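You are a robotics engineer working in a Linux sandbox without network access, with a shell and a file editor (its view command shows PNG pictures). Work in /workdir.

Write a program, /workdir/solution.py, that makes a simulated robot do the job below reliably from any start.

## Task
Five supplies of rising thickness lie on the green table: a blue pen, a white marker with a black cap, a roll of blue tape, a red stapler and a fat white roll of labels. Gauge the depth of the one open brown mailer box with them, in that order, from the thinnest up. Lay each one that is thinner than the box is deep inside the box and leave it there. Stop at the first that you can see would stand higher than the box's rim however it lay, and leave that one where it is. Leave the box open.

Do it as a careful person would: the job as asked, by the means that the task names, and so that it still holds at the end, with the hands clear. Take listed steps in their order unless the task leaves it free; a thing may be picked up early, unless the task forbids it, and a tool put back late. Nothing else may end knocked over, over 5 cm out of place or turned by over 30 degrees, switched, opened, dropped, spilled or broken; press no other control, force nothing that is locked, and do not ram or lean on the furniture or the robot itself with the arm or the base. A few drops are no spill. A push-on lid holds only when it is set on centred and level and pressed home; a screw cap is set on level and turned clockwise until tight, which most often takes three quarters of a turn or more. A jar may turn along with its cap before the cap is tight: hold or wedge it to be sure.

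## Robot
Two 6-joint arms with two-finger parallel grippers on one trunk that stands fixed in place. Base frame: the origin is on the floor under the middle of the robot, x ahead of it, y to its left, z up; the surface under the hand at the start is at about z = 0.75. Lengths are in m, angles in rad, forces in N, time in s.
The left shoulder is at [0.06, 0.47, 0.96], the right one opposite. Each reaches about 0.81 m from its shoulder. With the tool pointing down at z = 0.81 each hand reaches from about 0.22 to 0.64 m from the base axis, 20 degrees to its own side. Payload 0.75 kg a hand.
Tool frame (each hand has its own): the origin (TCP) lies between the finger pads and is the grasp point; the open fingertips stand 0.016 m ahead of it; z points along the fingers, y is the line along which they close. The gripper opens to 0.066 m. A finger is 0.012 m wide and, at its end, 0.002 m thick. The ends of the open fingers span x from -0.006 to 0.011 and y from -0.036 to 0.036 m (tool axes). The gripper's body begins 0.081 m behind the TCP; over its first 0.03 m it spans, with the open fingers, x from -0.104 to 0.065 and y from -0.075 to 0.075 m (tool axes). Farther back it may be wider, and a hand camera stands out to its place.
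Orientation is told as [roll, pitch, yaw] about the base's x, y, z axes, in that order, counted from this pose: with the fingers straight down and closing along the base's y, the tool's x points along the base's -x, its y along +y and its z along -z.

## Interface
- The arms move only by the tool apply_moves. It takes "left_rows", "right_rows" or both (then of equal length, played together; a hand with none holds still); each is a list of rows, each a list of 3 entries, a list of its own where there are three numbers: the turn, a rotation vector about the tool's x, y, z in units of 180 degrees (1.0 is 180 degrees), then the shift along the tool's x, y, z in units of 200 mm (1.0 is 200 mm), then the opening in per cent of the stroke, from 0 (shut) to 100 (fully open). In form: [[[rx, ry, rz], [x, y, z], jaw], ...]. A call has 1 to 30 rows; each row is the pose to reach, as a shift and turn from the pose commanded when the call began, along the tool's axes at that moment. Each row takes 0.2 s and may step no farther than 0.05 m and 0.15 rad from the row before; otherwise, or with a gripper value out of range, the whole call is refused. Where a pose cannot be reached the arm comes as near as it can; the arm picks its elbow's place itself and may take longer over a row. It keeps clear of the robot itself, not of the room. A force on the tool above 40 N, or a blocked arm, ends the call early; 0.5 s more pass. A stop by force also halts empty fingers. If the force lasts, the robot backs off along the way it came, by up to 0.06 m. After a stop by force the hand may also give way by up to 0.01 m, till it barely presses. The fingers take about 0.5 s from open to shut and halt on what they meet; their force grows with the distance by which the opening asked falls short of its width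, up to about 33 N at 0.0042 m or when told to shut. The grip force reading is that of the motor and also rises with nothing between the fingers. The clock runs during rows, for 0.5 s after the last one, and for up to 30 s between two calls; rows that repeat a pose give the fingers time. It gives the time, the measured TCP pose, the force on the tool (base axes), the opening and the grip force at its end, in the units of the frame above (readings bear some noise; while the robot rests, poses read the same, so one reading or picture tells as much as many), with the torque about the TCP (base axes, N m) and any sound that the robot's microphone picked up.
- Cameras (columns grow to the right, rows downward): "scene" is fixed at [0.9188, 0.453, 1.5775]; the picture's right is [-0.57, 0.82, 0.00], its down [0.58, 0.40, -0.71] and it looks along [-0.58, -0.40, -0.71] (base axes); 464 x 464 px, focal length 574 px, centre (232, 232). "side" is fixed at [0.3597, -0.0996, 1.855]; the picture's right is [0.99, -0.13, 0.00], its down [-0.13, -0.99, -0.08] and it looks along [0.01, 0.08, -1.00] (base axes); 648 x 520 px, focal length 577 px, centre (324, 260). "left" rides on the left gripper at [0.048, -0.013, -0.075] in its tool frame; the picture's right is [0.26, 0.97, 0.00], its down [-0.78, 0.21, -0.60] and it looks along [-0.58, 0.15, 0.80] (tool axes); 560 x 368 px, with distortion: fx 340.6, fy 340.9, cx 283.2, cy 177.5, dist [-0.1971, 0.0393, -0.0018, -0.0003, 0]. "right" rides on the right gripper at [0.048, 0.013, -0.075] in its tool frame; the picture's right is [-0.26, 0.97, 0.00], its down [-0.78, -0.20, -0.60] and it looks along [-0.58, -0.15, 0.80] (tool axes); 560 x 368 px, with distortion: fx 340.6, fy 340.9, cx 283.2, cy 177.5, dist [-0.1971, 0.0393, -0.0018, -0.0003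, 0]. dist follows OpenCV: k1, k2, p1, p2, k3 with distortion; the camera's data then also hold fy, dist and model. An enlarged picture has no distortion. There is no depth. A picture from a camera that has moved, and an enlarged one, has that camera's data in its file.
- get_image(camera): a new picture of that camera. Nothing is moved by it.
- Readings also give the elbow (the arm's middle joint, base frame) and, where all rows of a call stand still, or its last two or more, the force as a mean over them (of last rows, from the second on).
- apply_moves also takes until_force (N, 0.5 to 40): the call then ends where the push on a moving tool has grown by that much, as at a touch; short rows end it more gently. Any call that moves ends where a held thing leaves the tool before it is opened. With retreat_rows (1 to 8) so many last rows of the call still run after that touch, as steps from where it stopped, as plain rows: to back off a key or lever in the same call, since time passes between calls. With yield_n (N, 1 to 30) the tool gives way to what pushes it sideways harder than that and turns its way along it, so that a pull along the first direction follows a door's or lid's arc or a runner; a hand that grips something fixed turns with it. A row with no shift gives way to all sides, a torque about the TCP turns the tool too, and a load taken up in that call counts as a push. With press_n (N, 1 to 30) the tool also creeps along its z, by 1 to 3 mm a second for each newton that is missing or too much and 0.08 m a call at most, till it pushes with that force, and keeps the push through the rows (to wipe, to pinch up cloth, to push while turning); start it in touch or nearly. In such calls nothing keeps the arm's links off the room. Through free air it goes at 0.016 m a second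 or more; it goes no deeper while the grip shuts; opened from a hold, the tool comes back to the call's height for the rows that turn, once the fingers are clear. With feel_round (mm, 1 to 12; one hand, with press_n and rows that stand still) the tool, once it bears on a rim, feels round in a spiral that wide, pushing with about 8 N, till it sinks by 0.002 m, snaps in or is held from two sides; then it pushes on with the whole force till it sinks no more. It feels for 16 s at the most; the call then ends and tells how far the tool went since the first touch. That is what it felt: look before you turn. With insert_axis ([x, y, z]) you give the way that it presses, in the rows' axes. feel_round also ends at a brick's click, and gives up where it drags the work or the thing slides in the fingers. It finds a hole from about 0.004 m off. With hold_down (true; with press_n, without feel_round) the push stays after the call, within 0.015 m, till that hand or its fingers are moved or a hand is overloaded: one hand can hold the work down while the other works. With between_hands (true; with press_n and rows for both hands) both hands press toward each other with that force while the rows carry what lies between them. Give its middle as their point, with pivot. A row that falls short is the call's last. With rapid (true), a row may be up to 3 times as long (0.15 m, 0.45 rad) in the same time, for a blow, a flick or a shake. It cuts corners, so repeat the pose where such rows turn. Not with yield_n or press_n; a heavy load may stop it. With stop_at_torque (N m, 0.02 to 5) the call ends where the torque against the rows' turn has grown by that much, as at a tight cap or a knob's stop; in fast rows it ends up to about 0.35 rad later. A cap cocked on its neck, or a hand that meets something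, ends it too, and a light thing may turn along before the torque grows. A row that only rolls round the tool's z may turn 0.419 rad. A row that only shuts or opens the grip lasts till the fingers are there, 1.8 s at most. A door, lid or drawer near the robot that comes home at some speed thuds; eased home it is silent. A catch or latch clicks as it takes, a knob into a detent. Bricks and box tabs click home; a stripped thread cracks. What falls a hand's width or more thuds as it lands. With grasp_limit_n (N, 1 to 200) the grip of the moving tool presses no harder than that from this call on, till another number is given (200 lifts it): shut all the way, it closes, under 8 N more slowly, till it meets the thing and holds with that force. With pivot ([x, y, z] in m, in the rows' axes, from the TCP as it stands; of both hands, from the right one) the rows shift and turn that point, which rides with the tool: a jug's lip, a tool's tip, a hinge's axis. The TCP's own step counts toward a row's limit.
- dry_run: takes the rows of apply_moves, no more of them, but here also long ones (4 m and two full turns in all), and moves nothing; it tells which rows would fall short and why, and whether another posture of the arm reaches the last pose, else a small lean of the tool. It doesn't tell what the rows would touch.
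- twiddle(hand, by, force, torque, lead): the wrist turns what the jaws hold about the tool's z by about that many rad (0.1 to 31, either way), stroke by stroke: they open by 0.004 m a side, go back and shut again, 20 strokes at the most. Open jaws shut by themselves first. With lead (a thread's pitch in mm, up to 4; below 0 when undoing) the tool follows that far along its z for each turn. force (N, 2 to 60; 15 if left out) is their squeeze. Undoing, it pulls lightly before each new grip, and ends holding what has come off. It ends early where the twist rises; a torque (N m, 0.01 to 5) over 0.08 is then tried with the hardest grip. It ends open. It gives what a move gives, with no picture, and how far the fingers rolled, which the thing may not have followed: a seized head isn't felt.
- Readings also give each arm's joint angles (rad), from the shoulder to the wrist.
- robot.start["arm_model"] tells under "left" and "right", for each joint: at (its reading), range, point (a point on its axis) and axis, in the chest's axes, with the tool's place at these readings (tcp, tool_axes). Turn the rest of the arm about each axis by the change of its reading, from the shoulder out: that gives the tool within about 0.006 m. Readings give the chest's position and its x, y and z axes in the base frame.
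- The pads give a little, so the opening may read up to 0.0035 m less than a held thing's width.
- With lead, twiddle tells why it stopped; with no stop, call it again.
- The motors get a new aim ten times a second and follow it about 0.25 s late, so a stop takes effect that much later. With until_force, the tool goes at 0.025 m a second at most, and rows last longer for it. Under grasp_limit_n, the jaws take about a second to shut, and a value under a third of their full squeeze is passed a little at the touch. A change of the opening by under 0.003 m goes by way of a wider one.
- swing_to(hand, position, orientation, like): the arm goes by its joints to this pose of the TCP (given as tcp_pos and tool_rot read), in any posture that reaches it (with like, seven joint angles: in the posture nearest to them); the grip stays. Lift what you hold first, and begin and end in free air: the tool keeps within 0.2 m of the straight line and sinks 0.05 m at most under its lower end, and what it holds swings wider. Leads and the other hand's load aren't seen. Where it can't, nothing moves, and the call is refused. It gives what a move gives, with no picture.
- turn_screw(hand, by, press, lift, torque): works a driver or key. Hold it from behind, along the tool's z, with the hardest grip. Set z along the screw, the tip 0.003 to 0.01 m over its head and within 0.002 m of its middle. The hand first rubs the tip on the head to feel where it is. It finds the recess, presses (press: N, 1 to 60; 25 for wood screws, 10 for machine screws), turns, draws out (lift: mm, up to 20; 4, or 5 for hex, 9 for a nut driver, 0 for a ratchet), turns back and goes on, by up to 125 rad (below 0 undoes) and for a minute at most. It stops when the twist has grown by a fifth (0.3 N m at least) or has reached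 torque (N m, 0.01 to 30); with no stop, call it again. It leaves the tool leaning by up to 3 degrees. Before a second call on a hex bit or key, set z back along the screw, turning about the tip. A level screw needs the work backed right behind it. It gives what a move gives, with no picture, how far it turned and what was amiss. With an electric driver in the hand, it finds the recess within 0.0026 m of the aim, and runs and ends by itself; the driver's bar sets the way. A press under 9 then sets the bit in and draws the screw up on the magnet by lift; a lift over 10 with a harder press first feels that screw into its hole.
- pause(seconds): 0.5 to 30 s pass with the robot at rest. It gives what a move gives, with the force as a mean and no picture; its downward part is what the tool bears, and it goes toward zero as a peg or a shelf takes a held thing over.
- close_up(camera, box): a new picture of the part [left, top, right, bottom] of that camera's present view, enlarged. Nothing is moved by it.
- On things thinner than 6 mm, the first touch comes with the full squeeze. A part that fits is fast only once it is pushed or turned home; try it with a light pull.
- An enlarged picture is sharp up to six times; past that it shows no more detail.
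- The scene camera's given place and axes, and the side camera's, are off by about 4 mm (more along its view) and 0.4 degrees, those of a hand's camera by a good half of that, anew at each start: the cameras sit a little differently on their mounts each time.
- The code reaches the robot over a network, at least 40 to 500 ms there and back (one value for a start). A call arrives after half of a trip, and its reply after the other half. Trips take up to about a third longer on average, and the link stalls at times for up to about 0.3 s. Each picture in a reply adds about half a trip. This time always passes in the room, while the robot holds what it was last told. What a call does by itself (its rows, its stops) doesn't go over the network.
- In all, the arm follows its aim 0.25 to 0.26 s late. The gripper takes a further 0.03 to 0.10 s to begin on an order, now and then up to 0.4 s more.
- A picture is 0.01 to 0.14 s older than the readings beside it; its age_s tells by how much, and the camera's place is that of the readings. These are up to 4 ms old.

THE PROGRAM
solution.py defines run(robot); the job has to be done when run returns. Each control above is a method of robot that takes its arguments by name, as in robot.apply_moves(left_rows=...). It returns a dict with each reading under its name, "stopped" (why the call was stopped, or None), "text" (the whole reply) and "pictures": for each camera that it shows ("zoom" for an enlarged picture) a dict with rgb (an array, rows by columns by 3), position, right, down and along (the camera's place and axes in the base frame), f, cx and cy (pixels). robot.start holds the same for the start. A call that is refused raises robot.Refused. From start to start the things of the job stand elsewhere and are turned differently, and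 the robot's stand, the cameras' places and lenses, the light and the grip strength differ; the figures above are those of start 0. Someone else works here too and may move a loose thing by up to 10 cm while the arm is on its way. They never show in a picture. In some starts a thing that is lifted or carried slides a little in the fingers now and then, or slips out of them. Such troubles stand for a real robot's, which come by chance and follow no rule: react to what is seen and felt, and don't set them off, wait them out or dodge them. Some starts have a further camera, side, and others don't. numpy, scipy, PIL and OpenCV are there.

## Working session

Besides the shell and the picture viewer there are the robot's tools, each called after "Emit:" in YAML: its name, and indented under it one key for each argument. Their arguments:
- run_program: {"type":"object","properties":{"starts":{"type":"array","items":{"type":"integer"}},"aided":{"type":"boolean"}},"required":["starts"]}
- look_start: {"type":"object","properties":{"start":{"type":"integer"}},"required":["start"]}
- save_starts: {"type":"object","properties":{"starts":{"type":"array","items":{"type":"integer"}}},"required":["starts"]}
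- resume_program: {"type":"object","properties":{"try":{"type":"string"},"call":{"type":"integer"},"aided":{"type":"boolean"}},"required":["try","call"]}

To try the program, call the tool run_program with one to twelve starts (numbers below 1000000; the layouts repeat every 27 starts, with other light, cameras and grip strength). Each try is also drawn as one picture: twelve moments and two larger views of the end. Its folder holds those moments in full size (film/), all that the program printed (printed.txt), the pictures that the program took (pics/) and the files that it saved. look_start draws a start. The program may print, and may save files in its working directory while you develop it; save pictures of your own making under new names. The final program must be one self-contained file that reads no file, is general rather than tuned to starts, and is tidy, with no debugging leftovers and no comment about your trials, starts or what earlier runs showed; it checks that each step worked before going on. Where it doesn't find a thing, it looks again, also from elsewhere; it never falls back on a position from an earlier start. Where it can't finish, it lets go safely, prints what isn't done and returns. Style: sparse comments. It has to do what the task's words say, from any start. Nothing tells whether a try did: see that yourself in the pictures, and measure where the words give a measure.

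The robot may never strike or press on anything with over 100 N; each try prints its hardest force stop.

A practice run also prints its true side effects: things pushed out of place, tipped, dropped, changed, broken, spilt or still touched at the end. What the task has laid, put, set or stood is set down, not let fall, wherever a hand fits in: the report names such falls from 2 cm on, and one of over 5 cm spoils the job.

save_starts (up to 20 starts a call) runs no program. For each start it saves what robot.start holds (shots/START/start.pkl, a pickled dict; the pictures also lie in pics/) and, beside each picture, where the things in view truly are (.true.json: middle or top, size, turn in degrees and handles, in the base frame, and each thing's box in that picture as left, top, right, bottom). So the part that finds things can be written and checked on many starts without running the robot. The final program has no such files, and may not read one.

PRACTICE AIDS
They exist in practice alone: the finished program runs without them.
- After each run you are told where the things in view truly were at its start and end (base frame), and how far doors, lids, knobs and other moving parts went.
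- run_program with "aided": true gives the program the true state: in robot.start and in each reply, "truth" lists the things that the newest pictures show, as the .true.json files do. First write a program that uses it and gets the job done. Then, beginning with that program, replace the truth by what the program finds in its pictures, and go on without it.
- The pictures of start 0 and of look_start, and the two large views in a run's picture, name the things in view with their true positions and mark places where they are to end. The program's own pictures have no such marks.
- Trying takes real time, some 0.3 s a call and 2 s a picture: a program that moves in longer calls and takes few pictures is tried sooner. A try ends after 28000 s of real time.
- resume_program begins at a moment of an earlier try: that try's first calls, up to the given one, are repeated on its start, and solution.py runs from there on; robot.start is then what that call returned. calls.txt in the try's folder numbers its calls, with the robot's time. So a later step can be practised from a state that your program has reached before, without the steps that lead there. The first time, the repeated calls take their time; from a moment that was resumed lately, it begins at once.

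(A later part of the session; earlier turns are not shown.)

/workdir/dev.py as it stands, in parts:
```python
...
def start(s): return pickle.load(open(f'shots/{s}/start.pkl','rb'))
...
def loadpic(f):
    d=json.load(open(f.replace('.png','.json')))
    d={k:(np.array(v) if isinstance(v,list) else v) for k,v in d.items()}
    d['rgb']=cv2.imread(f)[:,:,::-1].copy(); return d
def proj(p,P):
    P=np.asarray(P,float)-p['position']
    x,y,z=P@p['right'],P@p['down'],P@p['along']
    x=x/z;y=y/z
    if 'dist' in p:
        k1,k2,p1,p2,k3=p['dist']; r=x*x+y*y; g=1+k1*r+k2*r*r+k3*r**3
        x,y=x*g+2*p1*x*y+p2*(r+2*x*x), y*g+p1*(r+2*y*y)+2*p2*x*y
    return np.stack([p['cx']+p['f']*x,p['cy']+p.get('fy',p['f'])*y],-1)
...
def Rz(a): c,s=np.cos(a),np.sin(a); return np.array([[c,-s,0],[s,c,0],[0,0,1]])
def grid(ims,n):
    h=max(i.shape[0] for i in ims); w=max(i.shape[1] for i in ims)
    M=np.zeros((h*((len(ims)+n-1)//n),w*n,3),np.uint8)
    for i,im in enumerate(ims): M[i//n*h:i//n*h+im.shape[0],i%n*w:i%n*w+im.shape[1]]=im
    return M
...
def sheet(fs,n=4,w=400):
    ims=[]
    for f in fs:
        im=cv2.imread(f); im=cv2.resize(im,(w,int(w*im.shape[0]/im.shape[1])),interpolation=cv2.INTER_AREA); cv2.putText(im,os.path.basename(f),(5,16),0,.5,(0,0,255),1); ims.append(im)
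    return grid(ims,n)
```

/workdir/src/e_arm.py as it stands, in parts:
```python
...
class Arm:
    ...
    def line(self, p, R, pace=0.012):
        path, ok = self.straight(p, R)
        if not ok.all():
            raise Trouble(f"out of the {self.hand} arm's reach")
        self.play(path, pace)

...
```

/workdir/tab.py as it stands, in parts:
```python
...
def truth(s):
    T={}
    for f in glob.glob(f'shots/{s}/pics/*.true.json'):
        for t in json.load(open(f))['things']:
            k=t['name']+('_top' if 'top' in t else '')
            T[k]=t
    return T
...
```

```bash
cd /workdir && cat src/e_arm.py src/x_truth.py src/x_job.py; cat dev.py tab.py show.sh
```

```text
# ---------------------------------------------------------------- motion

class Trouble(Exception):
    """A step did not go as planned; the job looks again and retries."""


def lead(q, way):
    """How far each joint's aim must lie past its goal to overcome weight and friction."""
    reach = UPPER * math.sin(q[1] + CRANK) + FORE * math.sin(q[1] + q[2])
    shoulder_sag = 0.004 + 0.035 * reach
    sag = np.array([0, shoulder_sag + 0.002, 0.01, 0, 0, 0])
    return way * np.array([0.003, shoulder_sag, 0.008, 0.005, 0.005, 0.006]) - sag


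class Arm:
    def __init__(self, robot, world, hand, rng):
        self.robot, self.world, self.hand, self.rng = robot, world, hand, rng
        self.jaw, self.load = STROKE, None
        self.aim = None
        self.take(robot.start)

    def take(self, reading):
        self.reading = reading
        self.q = joints_of(reading, self.hand)
        self.pose = pose_of(reading, self.hand)
        self.width = reading[self.hand + "_gripper_width"]
        self.world.set_arm(self.hand, self.q)

    def sync(self):
        """Make the commanded pose known by commanding the measured one."""
        self.aim, self.goal, self.way = self.pose, self.q, np.zeros(6)
        try:
            self.take(self.robot.swing_to(hand=self.hand, position=self.reading[self.hand + "_tcp_pos"],
                                          orientation=self.reading[self.hand + "_tool_rot"],
                                          like=self.reading[self.hand + "_joint angles"]))
        except self.robot.Refused as e:
            DEBUG("sync refused", e)

    def send(self, poses):
        """Play absolute poses as rows."""
        while poses:
            p0, R0 = self.aim
            rows = []
            for p, R in poses[:30]:
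                spin = rotvec(R0.T @ R)
                if norm(spin) > 2.6:
                    break
                rows.append([(spin / math.pi).tolist(), ((p - p0) @ R0 / 0.2).tolist(), 100 * self.jaw / STROKE])
            self.take(self.robot.apply_moves(**{self.hand + "_rows": rows}))
            self.aim, poses = poses[len(rows) - 1], poses[len(rows):]
            if self.reading["stopped"]:
                reason = self.reading["stopped"]
                DEBUG("STOP", self.reading["text"])
                self.sync()
                raise Trouble(f"the {self.hand} arm was stopped: {reason}")

    def play(self, path, pace):
        """Follow a joint path; pace is the longest step of a row at each of its points."""
        aims = []
        for q in path:
            self.way = np.clip(self.way + (q - self.goal) / 0.003, -1, 1)
            self.goal = q
            aims.append(q + lead(q, self.way))
        aims = np.vstack([inverse(self.hand, *self.aim)[0], aims])
        fine = np.concatenate([np.linspace(a, b, 9)[1:] for a, b in zip(aims, aims[1:])])
        P, R = forward(self.hand, fine)
        P, R = np.vstack([self.aim[0], P]), np.concatenate([self.aim[1][None], R])
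        pace = np.repeat(np.broadcast_to(pace, len(path)), 8)
        rows = np.cumsum(np.maximum(norm(np.diff(P, axis=0)) / pace,
                                    norm(rotvec(np.swapaxes(R[:-1], 1, 2) @ R[1:])) / np.minimum(5 * pace, 0.12)))
        picks = np.searchsorted(rows, np.linspace(0, rows[-1], int(rows[-1]) + 2)[1:-1]).tolist() + [len(rows) - 1]
        self.send([(P[k + 1], R[k + 1]) for k in picks])
        LOG.append((self.hand, self.goal, self.way, aims[-1], self.q, self.load and self.load[0], self.reading[self.hand + "_contact_force"]))

    def space(self):
        return Space(self.world, self.hand, max(self.width, self.jaw), self.load)

    def go(self, q):
        if self.aim is None:
            self.sync()
        space = self.space()
        path = route(space, self.goal, q, self.rng)
        if path is None:
            raise Trouble(f"no free path for the {self.hand} arm")
        path = resample(path, 0.003)
        room = ndimage.minimum_filter1d(space.clearance(path), 15)
        DEBUG("go", self.hand, "min room", round(room.min(), 3), "len", len(path) * 3)
        self.play(path, np.clip(room * 0.7, 0.01, 0.036))

    def straight(self, p, R):
        p0, R0 = forward(self.hand, self.goal)
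        spin = rotvec(R0.T @ R)
        t = np.linspace(0, 1, int(max(norm(p - p0) / 0.003, norm(spin) / 0.02)) + 2)[1:, None]
        return inverse(self.hand, p0 + t * (p - p0), R0 @ rotmat(t * spin))

    def line(self, p, R, pace=0.012):
        path, ok = self.straight(p, R)
        if not ok.all():
            raise Trouble(f"out of the {self.hand} arm's reach")
        self.play(path, pace)

    def lower(self, p, R, beyond):
        """Step down to a pose and at most this far beyond it, stopping at a touch; then rest without pressing."""
        self.line(p + 0.02 * UP, R)
        aim, free = p + 0.014 * UP, []
        for _ in range(14):
            aim[:2] += np.clip(0.4 * (p - self.pose[0])[:2], -0.002, 0.002)
            self.line(aim, R)
            height = self.pose[0][2] - p[2]
            now = np.array([self.reading[self.hand + "_contact_force"][2], self.pose[0][2] - aim[2]])
            push, lag = now - np.median(free or [now], axis=0)
            DEBUG("   lower", round(aim[2] - p[2], 4), "pos", np.round((self.pose[0] - p) * 1000, 1), self.reading[self.hand + "_contact_force"], round(push, 1), round(lag * 1000, 1))
            touched = push > 7 or push > 3.5 and lag > 0.0015 or lag > 0.009
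            if touched or height < 0.001 - beyond:
                break
            if push < 2:
                free.append(now)
            aim[2] -= np.clip(height + beyond, 0.0015, 0.003)
        self.relax()
        DEBUG("   relaxed", np.round((self.pose[0] - p) * 1000, 1), self.reading[self.hand + "_contact_force"])
        return touched

    def relax(self):
        self.goal, self.way = self.q, np.zeros(6)
        self.play(self.q[None], 0.03)

    def grip(self, opening):
        self.jaw = opening
        self.send([self.aim] * 3)

    def park(self):
        side = SIDE[self.hand]
        q, _ = inverse(self.hand, np.array([0.05, 0.2 * side, 0.97]), turn(2, -side * math.pi / 2) @ DOWN)
        if abs(self.q - q).max() > 0.1:
            self.go(q)


NAMES={'pen':'pen','marker pen':'marker','masking tape':'tape','stapler':'stapler','label roll':'labels'}
def from_truth(world,truth):
    lid=math.radians(112.2)
    for t in truth:
        if t['name']=='mailer box lid': lid=math.radians(t['now'])
    for t in truth:
        if t['name']=='mailer box' and 'top' in t: world.box=Box(*t['top'][:2],math.radians(t['yaw']),lid)
        if t['name'] in NAMES: world.things[NAMES[t['name']]]=flat_pose(*t['centre'][:2],math.radians(t['yaw']),t['foot_top_z'][0])
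    if world.clutter is None:
        G=np.stack(np.indices(world.SHAPE),-1)*world.CELL+world.CORNER; G=np.dstack([G,0*G[...,0]]); m=np.zeros(world.SHAPE,bool)
        for t in truth:
            if t['name'].startswith('bagged'): m|=(abs(local(G,flat_pose(*t['centre'][:2],math.radians(t['yaw']),0))[...,:2])<np.array(t['size'][:2])/2).all(-1)
        world.clutter=ndimage.distance_transform_edt(~m)*world.CELL
        free=~m&(G[...,0]>.26)&(world.box.inset(G)<-.015)
        world.bare=(ndimage.distance_transform_edt(free)-ndimage.distance_transform_edt(~free))*world.CELL

import pickle,time
LOG=[]
def DEBUG(*a): print(*a,flush=True)
class Job:
    def __init__(self, robot):
        self.robot=robot; self.rng=np.random.default_rng(0); self.world=World()
        from_truth(self.world,robot.start['truth'])
        self.arms={h:Arm(robot,self.world,h,self.rng) for h in SIDE}
        self.planner=Planner(self.world,self.rng)
    def survey(self):
        T=self.robot.get_image(camera='side')['truth']; from_truth(self.world,T)
        for t in T:
            if NAMES.get(t['name'])==getattr(self,'name',0) or t['name']=='mailer box lid' and t['now']>5 or 'top' in t: DEBUG('     truth',t['name'],t.get('centre',t.get('top')),t.get('yaw'),t.get('tilt'),t.get('foot_top_z'),t.get('now'))
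    def clear_of(self,arm,p,R,rise):
        space=arm.space(); best=None
        flat=UP-R[:,1]*R[2,1]; 
        for d in (flat,UP,flat-R[:,2],-R[:,2],flat-3*R[:,2]):
            for k in (1,.7,.4):
                target=p+d/d[2]*rise*k
                q,ok=inverse(arm.hand,np.linspace(p,target,6)[1:],np.tile(R,(5,1,1)))
                v=space.strain(q).mean()+(1-k)*2+1e3*(not ok.all())
                if best is None or v<best[0]: best=v,target
        return best[1]
    def carry(self,name,X,site):
        hand=hand_of(X); arm=self.arms[hand]; W=self.world
        for h,a in self.arms.items():
            if h!=hand: a.park()
        arm.jaw=OPEN[name]
        p,R=pick_pose(name,X,W.things[name]); h=tip_height(name,X)
        hover=self.clear_of(arm,p,R,SIZE[name][2]-h+.025)
        arm.go(inverse(hand,hover,R)[0])
        DEBUG('hover err',np.round((arm.pose[0]-hover)*1000,1))
        self.robot.get_image(camera=hand)
        self.survey(); p,R=pick_pose(name,X,W.things[name])
        touched=arm.lower(p,R,.009 if h==0 else 0)
        arm.grip(0); DEBUG('touched',touched,'width',arm.width,arm.reading[hand+'_gripper_force'])
        self.robot.get_image(camera=hand)
        if abs(arm.width-WIDTH[name])>.007: 
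            arm.grip(OPEN[name]); arm.line(hover,R); raise Trouble('missed')
        arm.load=name,invert(grip_pose(name,X))
        arm.line(self.clear_of(arm,p,R,.035),R); DEBUG('lifted',arm.width,np.round((arm.pose[0]-forward(hand,arm.goal)[0])*1000,1))
        self.robot.get_image(camera=hand)
        (p,R),pose,rest,fall=laying(name,X,site)
        DEBUG('planned rest',np.round(rest[0],3),round(math.degrees(math.atan2(rest[1][1,0],rest[1][0,0]))),'fall',round(float(fall),3),'clear',arm.space().clearance(inverse(hand,p,R)[0]))
        hover=self.clear_of(arm,p,R,.035)
        arm.go(inverse(hand,hover,R)[0]); DEBUG('over',arm.width,np.round((arm.pose[0]-hover)*1000,1))
        touched=arm.lower(p,R,.006 if X[LIFT]<.003 else 0); DEBUG('touched',touched,arm.width)
        self.robot.get_image(camera=hand); self.survey()
        arm.grip(WIDTH[name]+LET_GO); arm.load=None; W.things[name]=rest
        arm.line(self.clear_of(arm,p,R,SIZE[name][2]-h+.012),R)
        self.robot.get_image(camera=hand)
    def run(self):
        for a in self.arms.values(): a.park()
        names=list(ORDER[:4])
        while names:
            name=self.name=names[0]
            for attempt in range(5):
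                self.survey()
                if self.world.box.inset(self.world.things[name][0])>0: break
                X=self.planner.plan(names); site=self.planner.site()
                DEBUG('==',name,np.round(X,3))
                if X[RELAY]>0: X,v,site=self.planner.relay(name,X); DEBUG('relay',np.round(X,3),v)
                try: self.carry(name,X,site)
                except Trouble as e:
                    DEBUG('TROUBLE',e); a=self.arms[hand_of(X)]; a.jaw=OPEN[name]; a.load=None; a.park()
            names.pop(0)
        for a in self.arms.values(): a.park()
        self.survey()
def run(robot):
    np.set_printoptions(suppress=True,linewidth=200)
    try: Job(robot).run()
    finally: pickle.dump(LOG,open('log.pkl','wb'))
import json,glob,pickle,os,sys,cv2,numpy as np
from tab import truth
def start(s): return pickle.load(open(f'shots/{s}/start.pkl','rb'))
def starts(): return [s for s in sorted(int(x) for x in os.listdir('shots')) if os.path.exists(f'shots/{s}/start.pkl')]
def loadpic(f):
    d=json.load(open(f.replace('.png','.json')))
    d={k:(np.array(v) if isinstance(v,list) else v) for k,v in d.items()}
    d['rgb']=cv2.imread(f)[:,:,::-1].copy(); return d
def proj(p,P):
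    P=np.asarray(P,float)-p['position']
    x,y,z=P@p['right'],P@p['down'],P@p['along']
    x=x/z;y=y/z
    if 'dist' in p:
        k1,k2,p1,p2,k3=p['dist']; r=x*x+y*y; g=1+k1*r+k2*r*r+k3*r**3
        x,y=x*g+2*p1*x*y+p2*(r+2*x*x), y*g+p1*(r+2*y*y)+2*p2*x*y
    return np.stack([p['cx']+p['f']*x,p['cy']+p.get('fy',p['f'])*y],-1)
def canvas(p,k=2): return cv2.resize(p['rgb'][:,:,::-1],None,fx=k,fy=k,interpolation=cv2.INTER_CUBIC)
def poly(im,p,P,k=2,c=(0,0,255),closed=True):
    cv2.polylines(im,[np.round((proj(p,P)*k-0.5)*16).astype(np.int32)],closed,c,1,cv2.LINE_AA,4)
def Rz(a): c,s=np.cos(a),np.sin(a); return np.array([[c,-s,0],[s,c,0],[0,0,1]])
def grid(ims,n):
    h=max(i.shape[0] for i in ims); w=max(i.shape[1] for i in ims)
    M=np.zeros((h*((len(ims)+n-1)//n),w*n,3),np.uint8)
    for i,im in enumerate(ims): M[i//n*h:i//n*h+im.shape[0],i%n*w:i%n*w+im.shape[1]]=im
    return M
def scatter(x,y,c,title,w=520,h=380):
    im=np.full((h,w,3),255,np.uint8); x0,x1,y0,y1=x.min(),x.max()+1e-9,y.min(),y.max()+1e-9
    X=lambda v:int(45+(v-x0)/(x1-x0)*(w-60)); Y=lambda v:int(h-25-(v-y0)/(y1-y0)*(h-50))
    for v in np.linspace(x0,x1,6): cv2.line(im,(X(v),20),(X(v),h-25),(220,)*3); cv2.putText(im,f'{v:.2f}',(X(v)-15,h-8),0,.4,(0,0,0))
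    for v in np.linspace(y0,y1,7): cv2.line(im,(45,Y(v)),(w-15,Y(v)),(220,)*3); cv2.putText(im,f'{v:.2f}',(2,Y(v)+4),0,.4,(0,0,0))
    for a,b,k in zip(x,y,c): cv2.circle(im,(X(a),Y(b)),2,(int(127-127*k),int(160*(1-abs(k))),int(127+127*k)),-1)
    cv2.putText(im,title,(60,14),0,.5,(0,0,0)); return im
def sheet(fs,n=4,w=400):
    ims=[]
    for f in fs:
        im=cv2.imread(f); im=cv2.resize(im,(w,int(w*im.shape[0]/im.shape[1])),interpolation=cv2.INTER_AREA); cv2.putText(im,os.path.basename(f),(5,16),0,.5,(0,0,255),1); ims.append(im)
    return grid(ims,n)
import json,glob,pickle,os,sys
def truth(s):
    T={}
    for f in glob.glob(f'shots/{s}/pics/*.true.json'):
        for t in json.load(open(f))['things']:
            k=t['name']+('_top' if 'top' in t else '')
            T[k]=t
    return T
if __name__=='__main__':
  for s in sorted(int(x) for x in os.listdir('shots')):
    if not os.path.exists(f'shots/{s}/start.pkl'): continue
    T=truth(s); d=pickle.load(open(f'shots/{s}/start.pkl','rb'))
    print('==',s,list(d['pictures']), d['pictures']['scene']['position'], d['pictures']['scene']['f'],d['left_tcp_pos'],d['right_tcp_pos'],d['chest position'])
    for k in ['mailer box','mailer box_top','mailer box lid','pen','marker pen','masking tape','stapler','stapler arm','label roll']:
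        t=T.get(k)
        if t: print('   ',k,t.get('centre',t.get('top')),t.get('size'),t.get('yaw'),t.get('foot_top_z'),t.get('now',''), t.get('handles',''))
        else: print('   ',k,None)
    print('    other',[k for k in T if k not in ['mailer box','mailer box_top','mailer box lid','pen','marker pen','masking tape','stapler','stapler arm','label roll']])
grep -v -E "^(left_|right_|chest|t:|stops|.*joints allow)" $1/printed.txt | cut -c1-190
```

```bash
cd /workdir && python - <<'E'
from dev import *
ims=[]
for s in [0,3,9,17,20,25]:
    d=start(s)
    for c in ['side','scene']:
        im=d['pictures'][c]['rgb'][:,:,::-1].copy()
        im=cv2.resize(im,(int(im.shape[1]*460/im.shape[0]),460),interpolation=cv2.INTER_AREA)
        cv2.putText(im,f'{s} {c}',(5,16),0,.6,(0,0,255),2)
        ims.append(im)
cv2.imwrite('v/a.png',grid(ims,4))
print(start(0).keys()); print({k:(v if k!='rgb' else v.shape) for k,v in start(0)['pictures']['left'].items()})
E
cat shots/0/pics/000_side.true.json | head -c 5000
```

```text
dict_keys(['stopped', 'text', 't', 'left_tcp_pos', 'left_tool_rot', 'left_contact_force', 'left_torque', 'left_gripper_width', 'left_gripper_force', 'left_joint angles', 'left_elbow', 'right_tcp_pos', 'right_tool_rot', 'right_contact_force', 'right_torque', 'right_gripper_width', 'right_gripper_force', 'right_joint angles', 'right_elbow', 'chest position', 'chest axes', 'pictures', 'arm_model'])
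{'position': array([0.2831, 0.1141, 1.0895]), 'right': array([-0.2561,  0.9666,  0.0104]), 'down': array([0.7806, 0.2005, 0.5921]), 'along': array([ 0.5703,  0.1596, -0.8059]), 'f': 340.6, 'cx': 283.2, 'cy': 177.5, 'fy': 340.9, 'dist': array([-0.1971,  0.0393, -0.0018, -0.0003,  0.    ]), 'model': 'radial', 'age_s': 0.033, 'rgb': (368, 560, 3)}
{"time_s": 0.0, "things": [{"name": "pen", "centre": [0.272, 0.148, 0.755], "size": [0.142, 0.012, 0.01], "yaw": -168.0, "tilt": 0, "foot_top_z": [0.75, 0.76], "box": [228, 183, 269, 200]}, {"name": "mailer box", "top": [0.64, -0.015, 0.753], "size": [0.324, 0.281], "yaw": 6.0}, {"name": "marker pen", "centre": [0.267, -0.092, 0.759], "size": [0.135, 0.02, 0.018], "yaw": -151.0, "tilt": 0, "foot_top_z": [0.75, 0.768], "box": [244, 287, 307, 336]}, {"name": "masking tape", "centre": [0.37, 0.331, 0.762], "size": [0.112, 0.112, 0.025], "yaw": 164.0, "tilt": 0, "foot_top_z": [0.75, 0.775], "box": [273, 57, 330, 117]}, {"name": "stapler", "centre": [0.278, -0.338, 0.766], "size": [0.15, 0.038, 0.032], "yaw": -23.0, "tilt": 0, "foot_top_z": [0.75, 0.782], "box": [257, 423, 338, 453]}, {"name": "dust flap", "centre": [0.455, 0.141, 0.981], "handles": [[0.458, 0.114, 0.996]], "moves": "turns", "axis": [0.04, -0.37, -0.93], "pivot": [0.451, 0.173, 0.972], "now": 0.0, "shut_open": [0.0, 60.0], "box": [356, 76, 373, 205]}, {"name": "stapler arm", "centre": [0.279, -0.339, 0.791], "handles": [[0.241, -0.323, 0.806]], "moves": "turns", "axis": [-0.38, -0.92, 0.0], "pivot": [0.332, -0.361, 0.774], "now": -0.0, "shut_open": [0.0, 9.0], "box": [259, 430, 336, 465]}, {"name": "mailer box lid", "centre": [0.617, 0.191, 0.97], "handles": [[0.611, 0.247, 1.109]], "moves": "turns", "axis": [-0.99, -0.11, 0.0], "pivot": [0.623, 0.135, 0.832], "now": 112.2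, "shut_open": [0.0, 112.0], "box": [359, 0, 596, 181]}, {"name": "front flap", "centre": [0.61, 0.259, 1.148], "handles": [[0.608, 0.277, 1.182]], "moves": "turns", "axis": [-0.99, -0.11, 0.0], "pivot": [0.611, 0.248, 1.112], "now": 90.0, "shut_open": [0.0, 90.0], "box": [345, 0, 634, 90]}, {"name": "label roll", "centre": [0.243, -0.45, 0.803], "size": [0.09, 0.09, 0.106], "yaw": -90.0, "tilt": 0, "foot_top_z": [0.75, 0.856], "box": [256, 480, 311, 520]}, {"name": "mailer box", "centre": [0.64, -0.014, 0.792], "size": [0.36, 0.303, 0.084], "yaw": 6.0, "tilt": 0, "foot_top_z": [0.75, 0.834], "box": [353, 138, 595, 340]}, {"name": "bagged grey top", "centre": [0.579, -0.441, 0.783], "size": [0.31, 0.218, 0.037], "yaw": -91.0, "tilt": 1, "foot_top_z": [0.762, 0.803], "box": [398, 389, 521, 520]}, {"name": "bagged light blue top", "centre": [0.579, -0.472, 0.798], "size": [0.316, 0.207, 0.059], "yaw": -88.0, "tilt": 1, "foot_top_z": [0.764, 0.832], "box": [402, 404, 522, 520]}, {"name": "bagged black top", "centre": [0.607, -0.434, 0.764], "size": [0.338, 0.262, 0.029], "yaw": -92.0, "tilt": 0, "foot_top_z": [0.75, 0.779], "box": [401, 375, 560, 519]}]}
```

View /workdir/v/a.png

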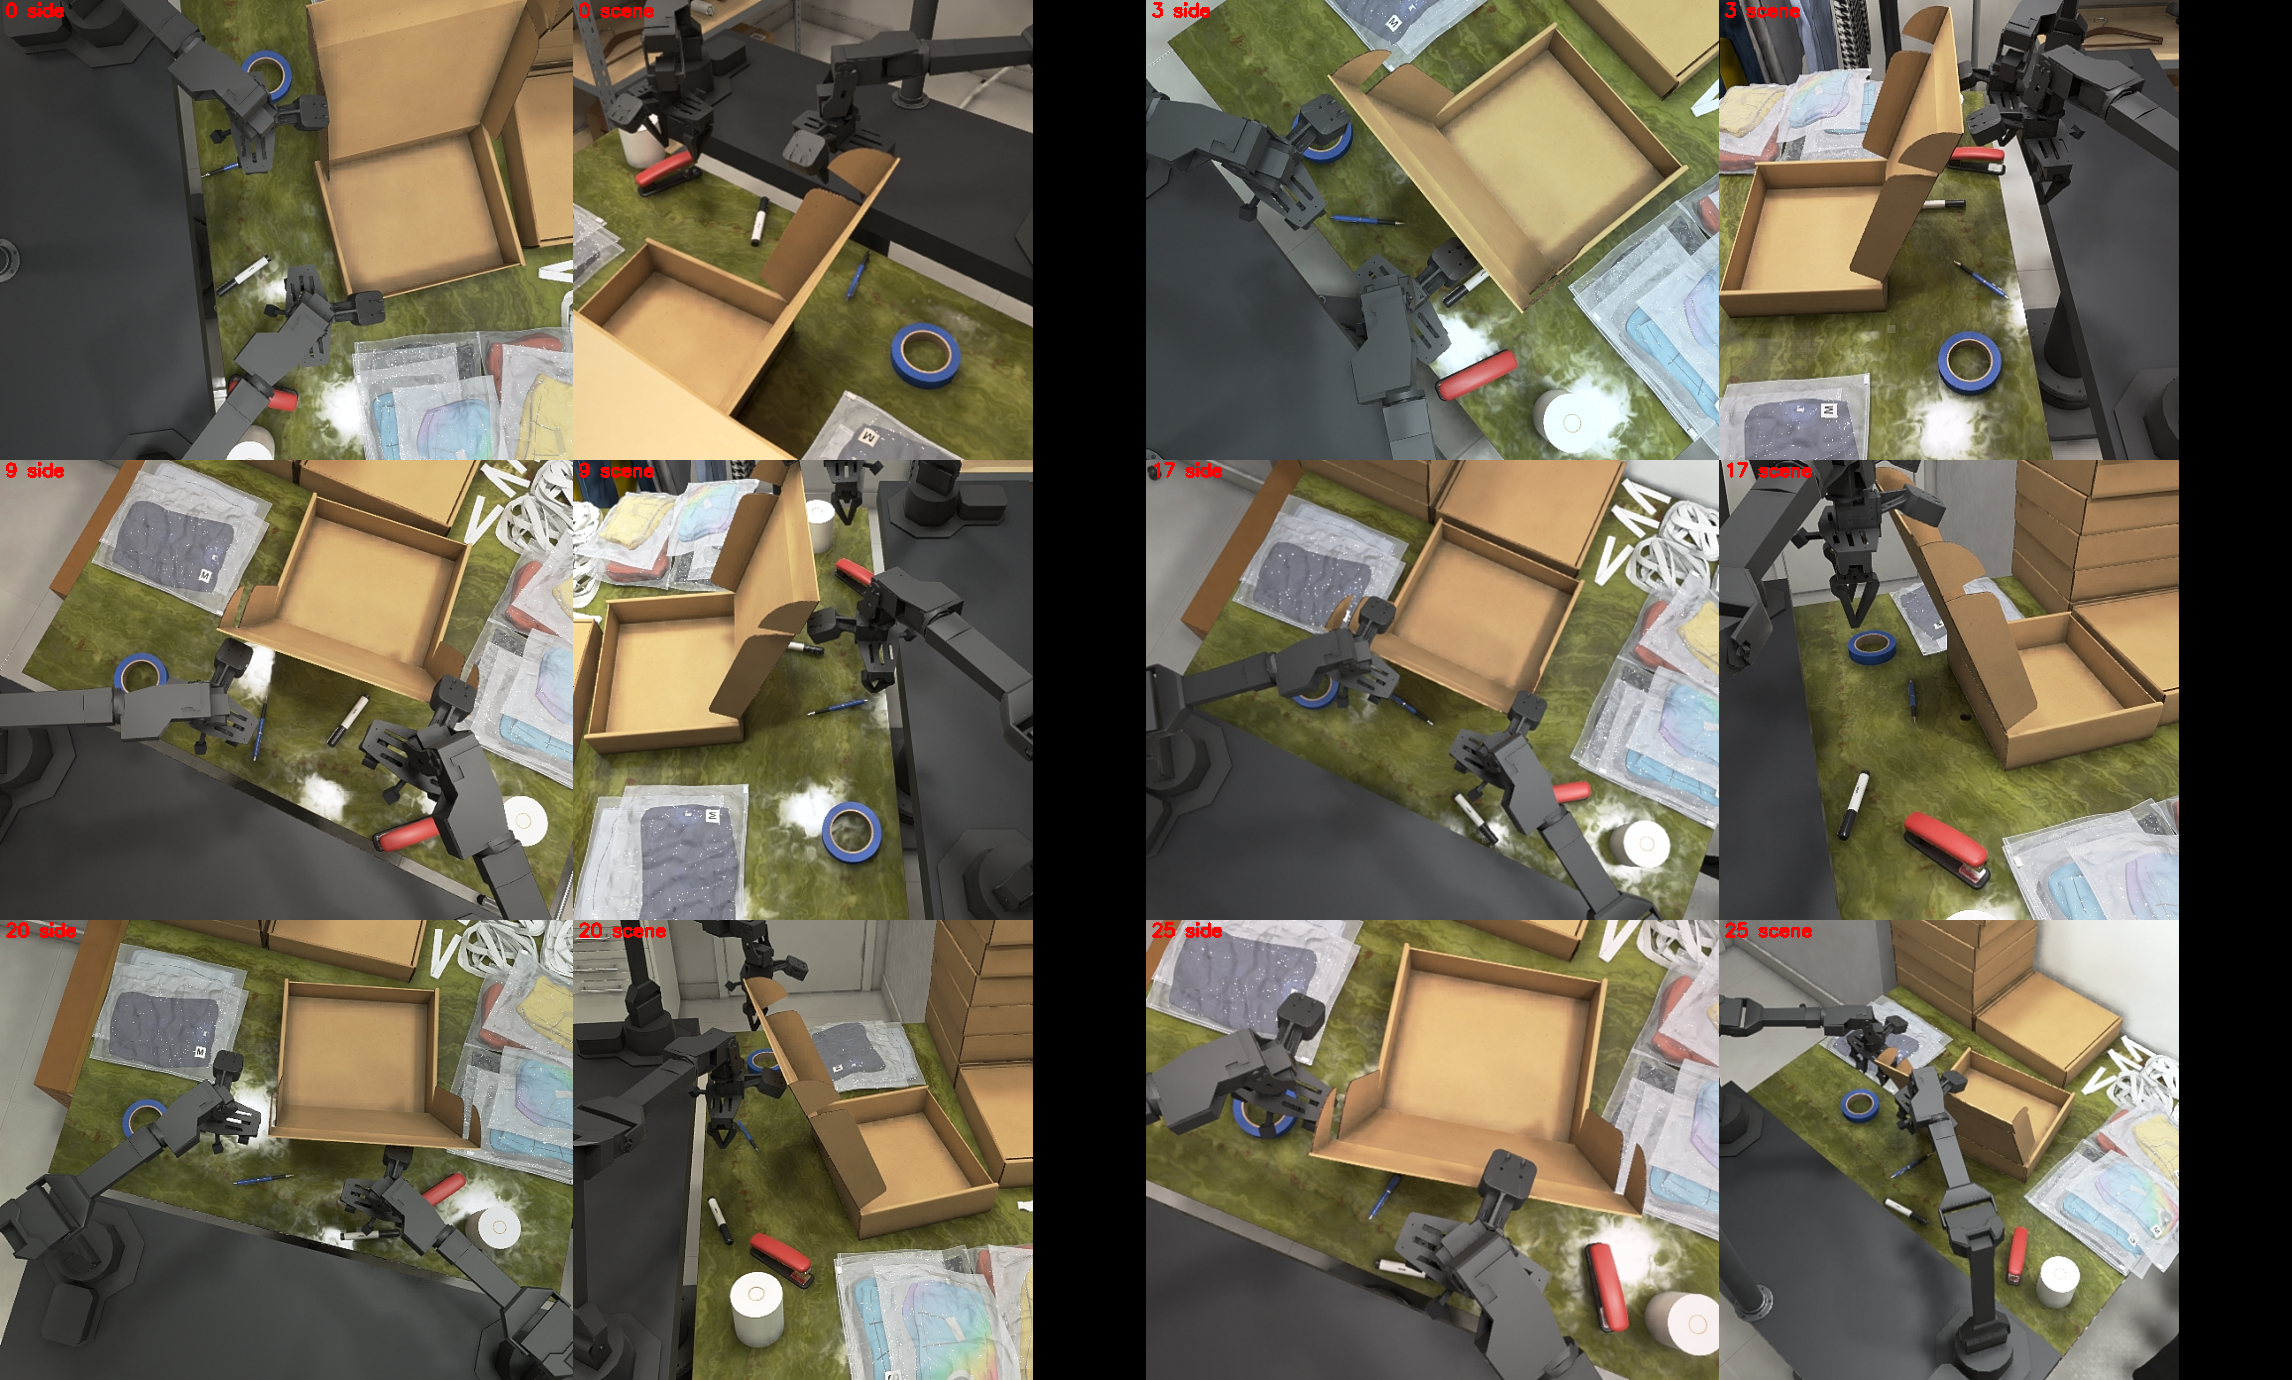

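```bash
cd /workdir && ls runs; ls runs/007_start12/pics | head -80 | tr '\n' ' '; wc -l runs/007*/calls.txt; tail -3 runs/007_start12/calls.txt; python - <<'E'
from dev import *
fs=sorted(f for f in glob.glob('runs/007_start12/pics/*.png') if 'side' not in f and 'scene' not in f)[2:]
print(len(fs))
cv2.imwrite('v/a.png',sheet(fs[:20],5,400))
E
```

```text
003_start0
004_start13
005_start12
005_start13
005_start15
007_start0
007_start12
008_start17
008_start3
008_start9
000_left.json 000_left.png 000_right.json 000_right.png 000_scene.json 000_scene.png 000_side.json 000_side.png 006_side.json 006_side.png 009_right.json 009_right.png 010_side.json 010_side.png 018_right.json 018_right.png 020_right.json 020_right.png 027_right.json 027_right.png 028_side.json 028_side.png 032_right.json 032_right.png 033_side.json 033_side.png 034_side.json 034_side.png 037_right.json 037_right.png 038_side.json 038_side.png 053_side.json 053_side.png 056_right.json 056_right.png 057_side.json 057_side.png 071_side.json 071_side.png 075_right.json 075_right.png 076_side.json 076_side.png 085_right.json 085_right.png 087_right.json 087_right.png 099_right.json 099_right.png 100_side.json 100_side.png  261 runs/007_start0/calls.txt
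  87 runs/007_start12/calls.txt
 348 total
85 136.1 s swing_to
86 137.1 s apply_moves
87 138.1 s swing_to
11
```

View /workdir/v/a.png

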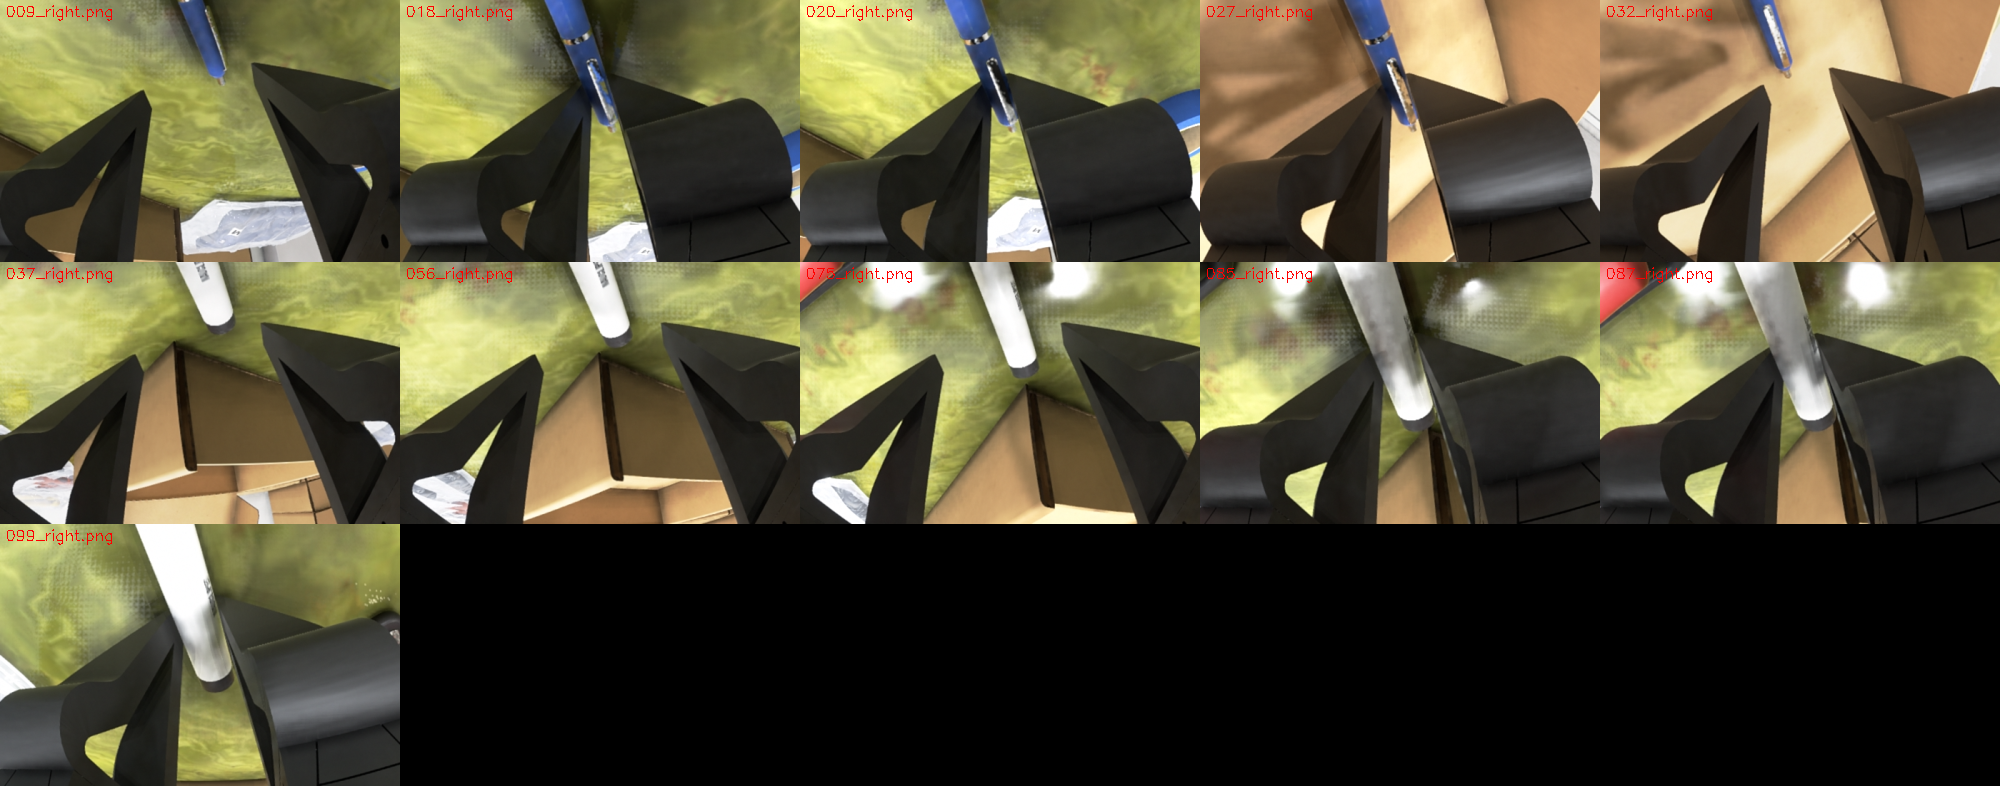

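```bash
cd /workdir && python - <<'E'
from dev import *
fs=sorted(glob.glob('runs/004_start13/pics/04*_zoom.png'))
cv2.imwrite('v/a.png',sheet(fs,5,400))
fs=sorted(f for r in ('007_start0','008_start17') for f in glob.glob(f'runs/{r}/pics/*.png') if 'side' not in f and 'scene' not in f and '000_' not in f)
print(len(fs))
cv2.imwrite('v/b.png',sheet(fs[:42],7,290))
E
```

```text
68
```

View /workdir/v/a.png

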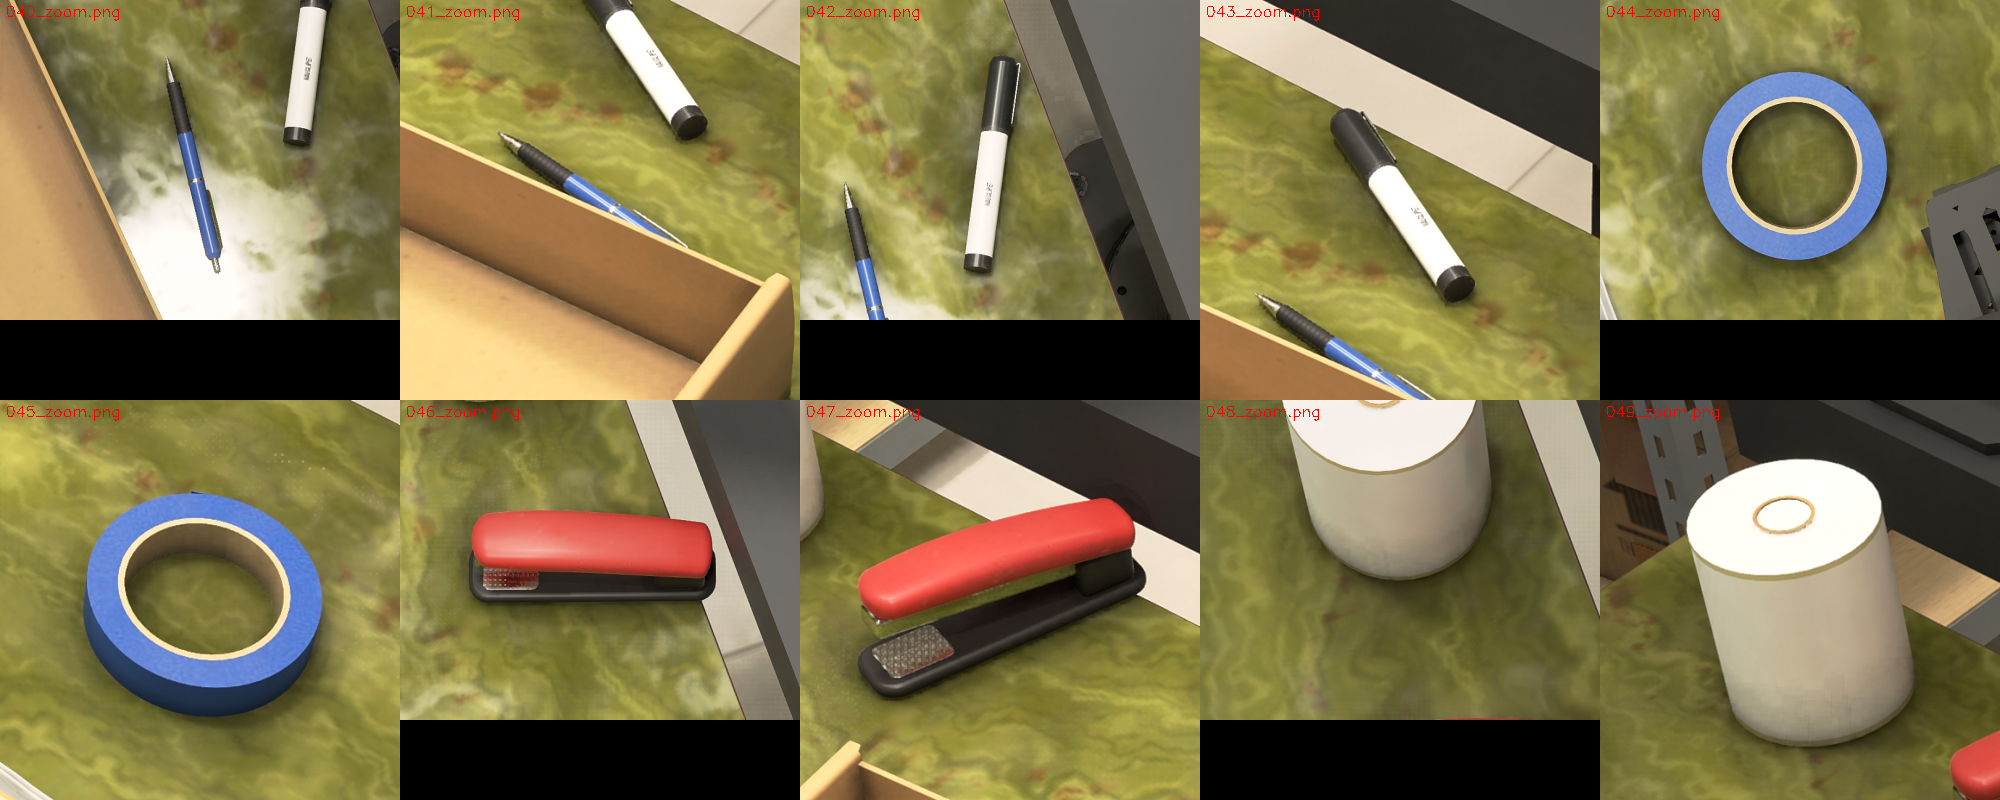

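View /workdir/v/b.png

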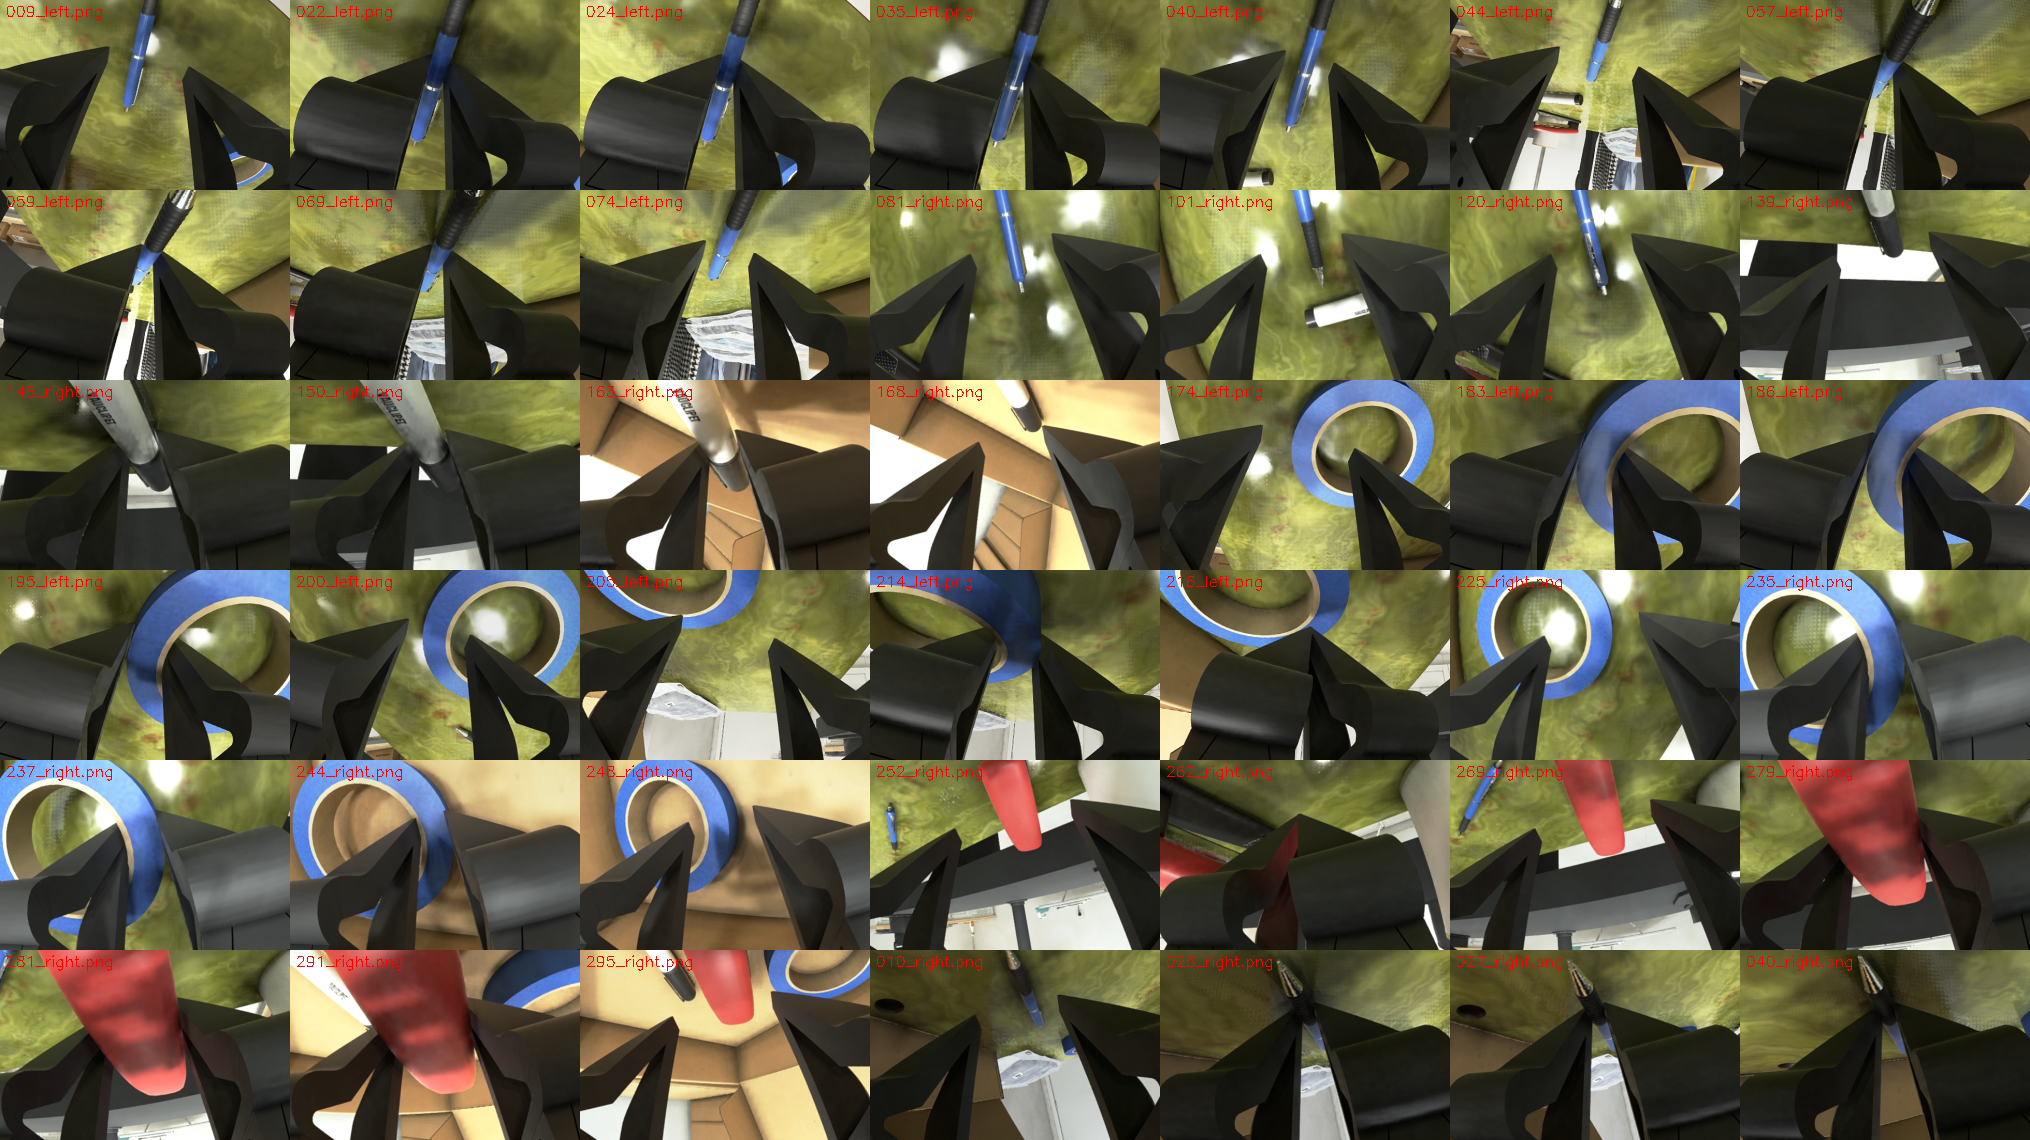

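```bash
cd /workdir && cat > m1.py <<'E'
from dev import *
T=truth(13)
ims=[]
for n,name,z in [(40,'pen',.005),(42,'marker pen',.009),(43,'marker pen',.009),(44,'masking tape',.025),(46,'stapler',.047),(47,'stapler',.047)]:
    p=loadpic(f'runs/004_start13/pics/{n:03d}_zoom.png'); t=T[name]
    R=Rz(np.radians(t['yaw'])); c=np.array([*t['centre'][:2],.75])
    u,v=np.meshgrid(np.arange(-400,400)*.00025,-np.arange(-280,280)*.00025)
    for plane in ([0] if n!=47 else [0,1]):
        P=np.stack([u,v,0*u+z],-1) if plane==0 else np.stack([u,0*u,v+.03],-1)
        uv=proj(p,P@R.T+c).astype(np.float32)-.5
        im=cv2.remap(p['rgb'][:,:,::-1],uv[...,0],uv[...,1],cv2.INTER_CUBIC)
        for k in range(0,800,40): cv2.line(im,(k,0),(k,560),(255,255,0) if k==400 else (90,90,90),1)
        for k in range(0,560,40): cv2.line(im,(0,k),(800,k),(255,255,0) if k==280 else (90,90,90),1)
        ims.append(im)
    print(name,t, (p['position']-c)@R)
cv2.imwrite('v/a.png',grid([ims[i] for i in (0,1,3,4,5,6)],3))
E
python m1.py
```

```text
pen {'name': 'pen', 'centre': [0.34, 0.0, 0.755], 'size': [0.142, 0.012, 0.01], 'yaw': -96.0, 'tilt': 0, 'foot_top_z': [0.75, 0.76]} [-0.31456334  0.02525754  1.4046    ]
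marker pen {'name': 'marker pen', 'centre': [0.244, -0.05, 0.759], 'size': [0.135, 0.02, 0.018], 'yaw': -117.0, 'tilt': 0, 'foot_top_z': [0.75, 0.768]} [-0.39085509 -0.02631237  1.4046    ]
marker pen {'name': 'marker pen', 'centre': [0.244, -0.05, 0.759], 'size': [0.135, 0.02, 0.018], 'yaw': -117.0, 'tilt': 0, 'foot_top_z': [0.75, 0.768]} [-0.98051061  0.42565064  1.0627    ]
masking tape {'name': 'masking tape', 'centre': [0.366, 0.359, 0.762], 'size': [0.112, 0.112, 0.025], 'yaw': -55.0, 'tilt': 0, 'foot_top_z': [0.75, 0.775], 'box': [393, 4, 516, 127]} [ 0.05832907 -0.00177766  1.4046    ]
stapler {'name': 'stapler', 'centre': [0.257, -0.278, 0.766], 'size': [0.15, 0.038, 0.032], 'yaw': 161.0, 'tilt': 0, 'foot_top_z': [0.75, 0.782]} [ 0.05818107 -0.60205914  1.4046    ]
stapler {'name': 'stapler', 'centre': [0.257, -0.278, 0.766], 'size': [0.15, 0.038, 0.032], 'yaw': 161.0, 'tilt': 0, 'foot_top_z': [0.75, 0.782]} [-0.47144766 -1.12307507  1.0627    ]
```

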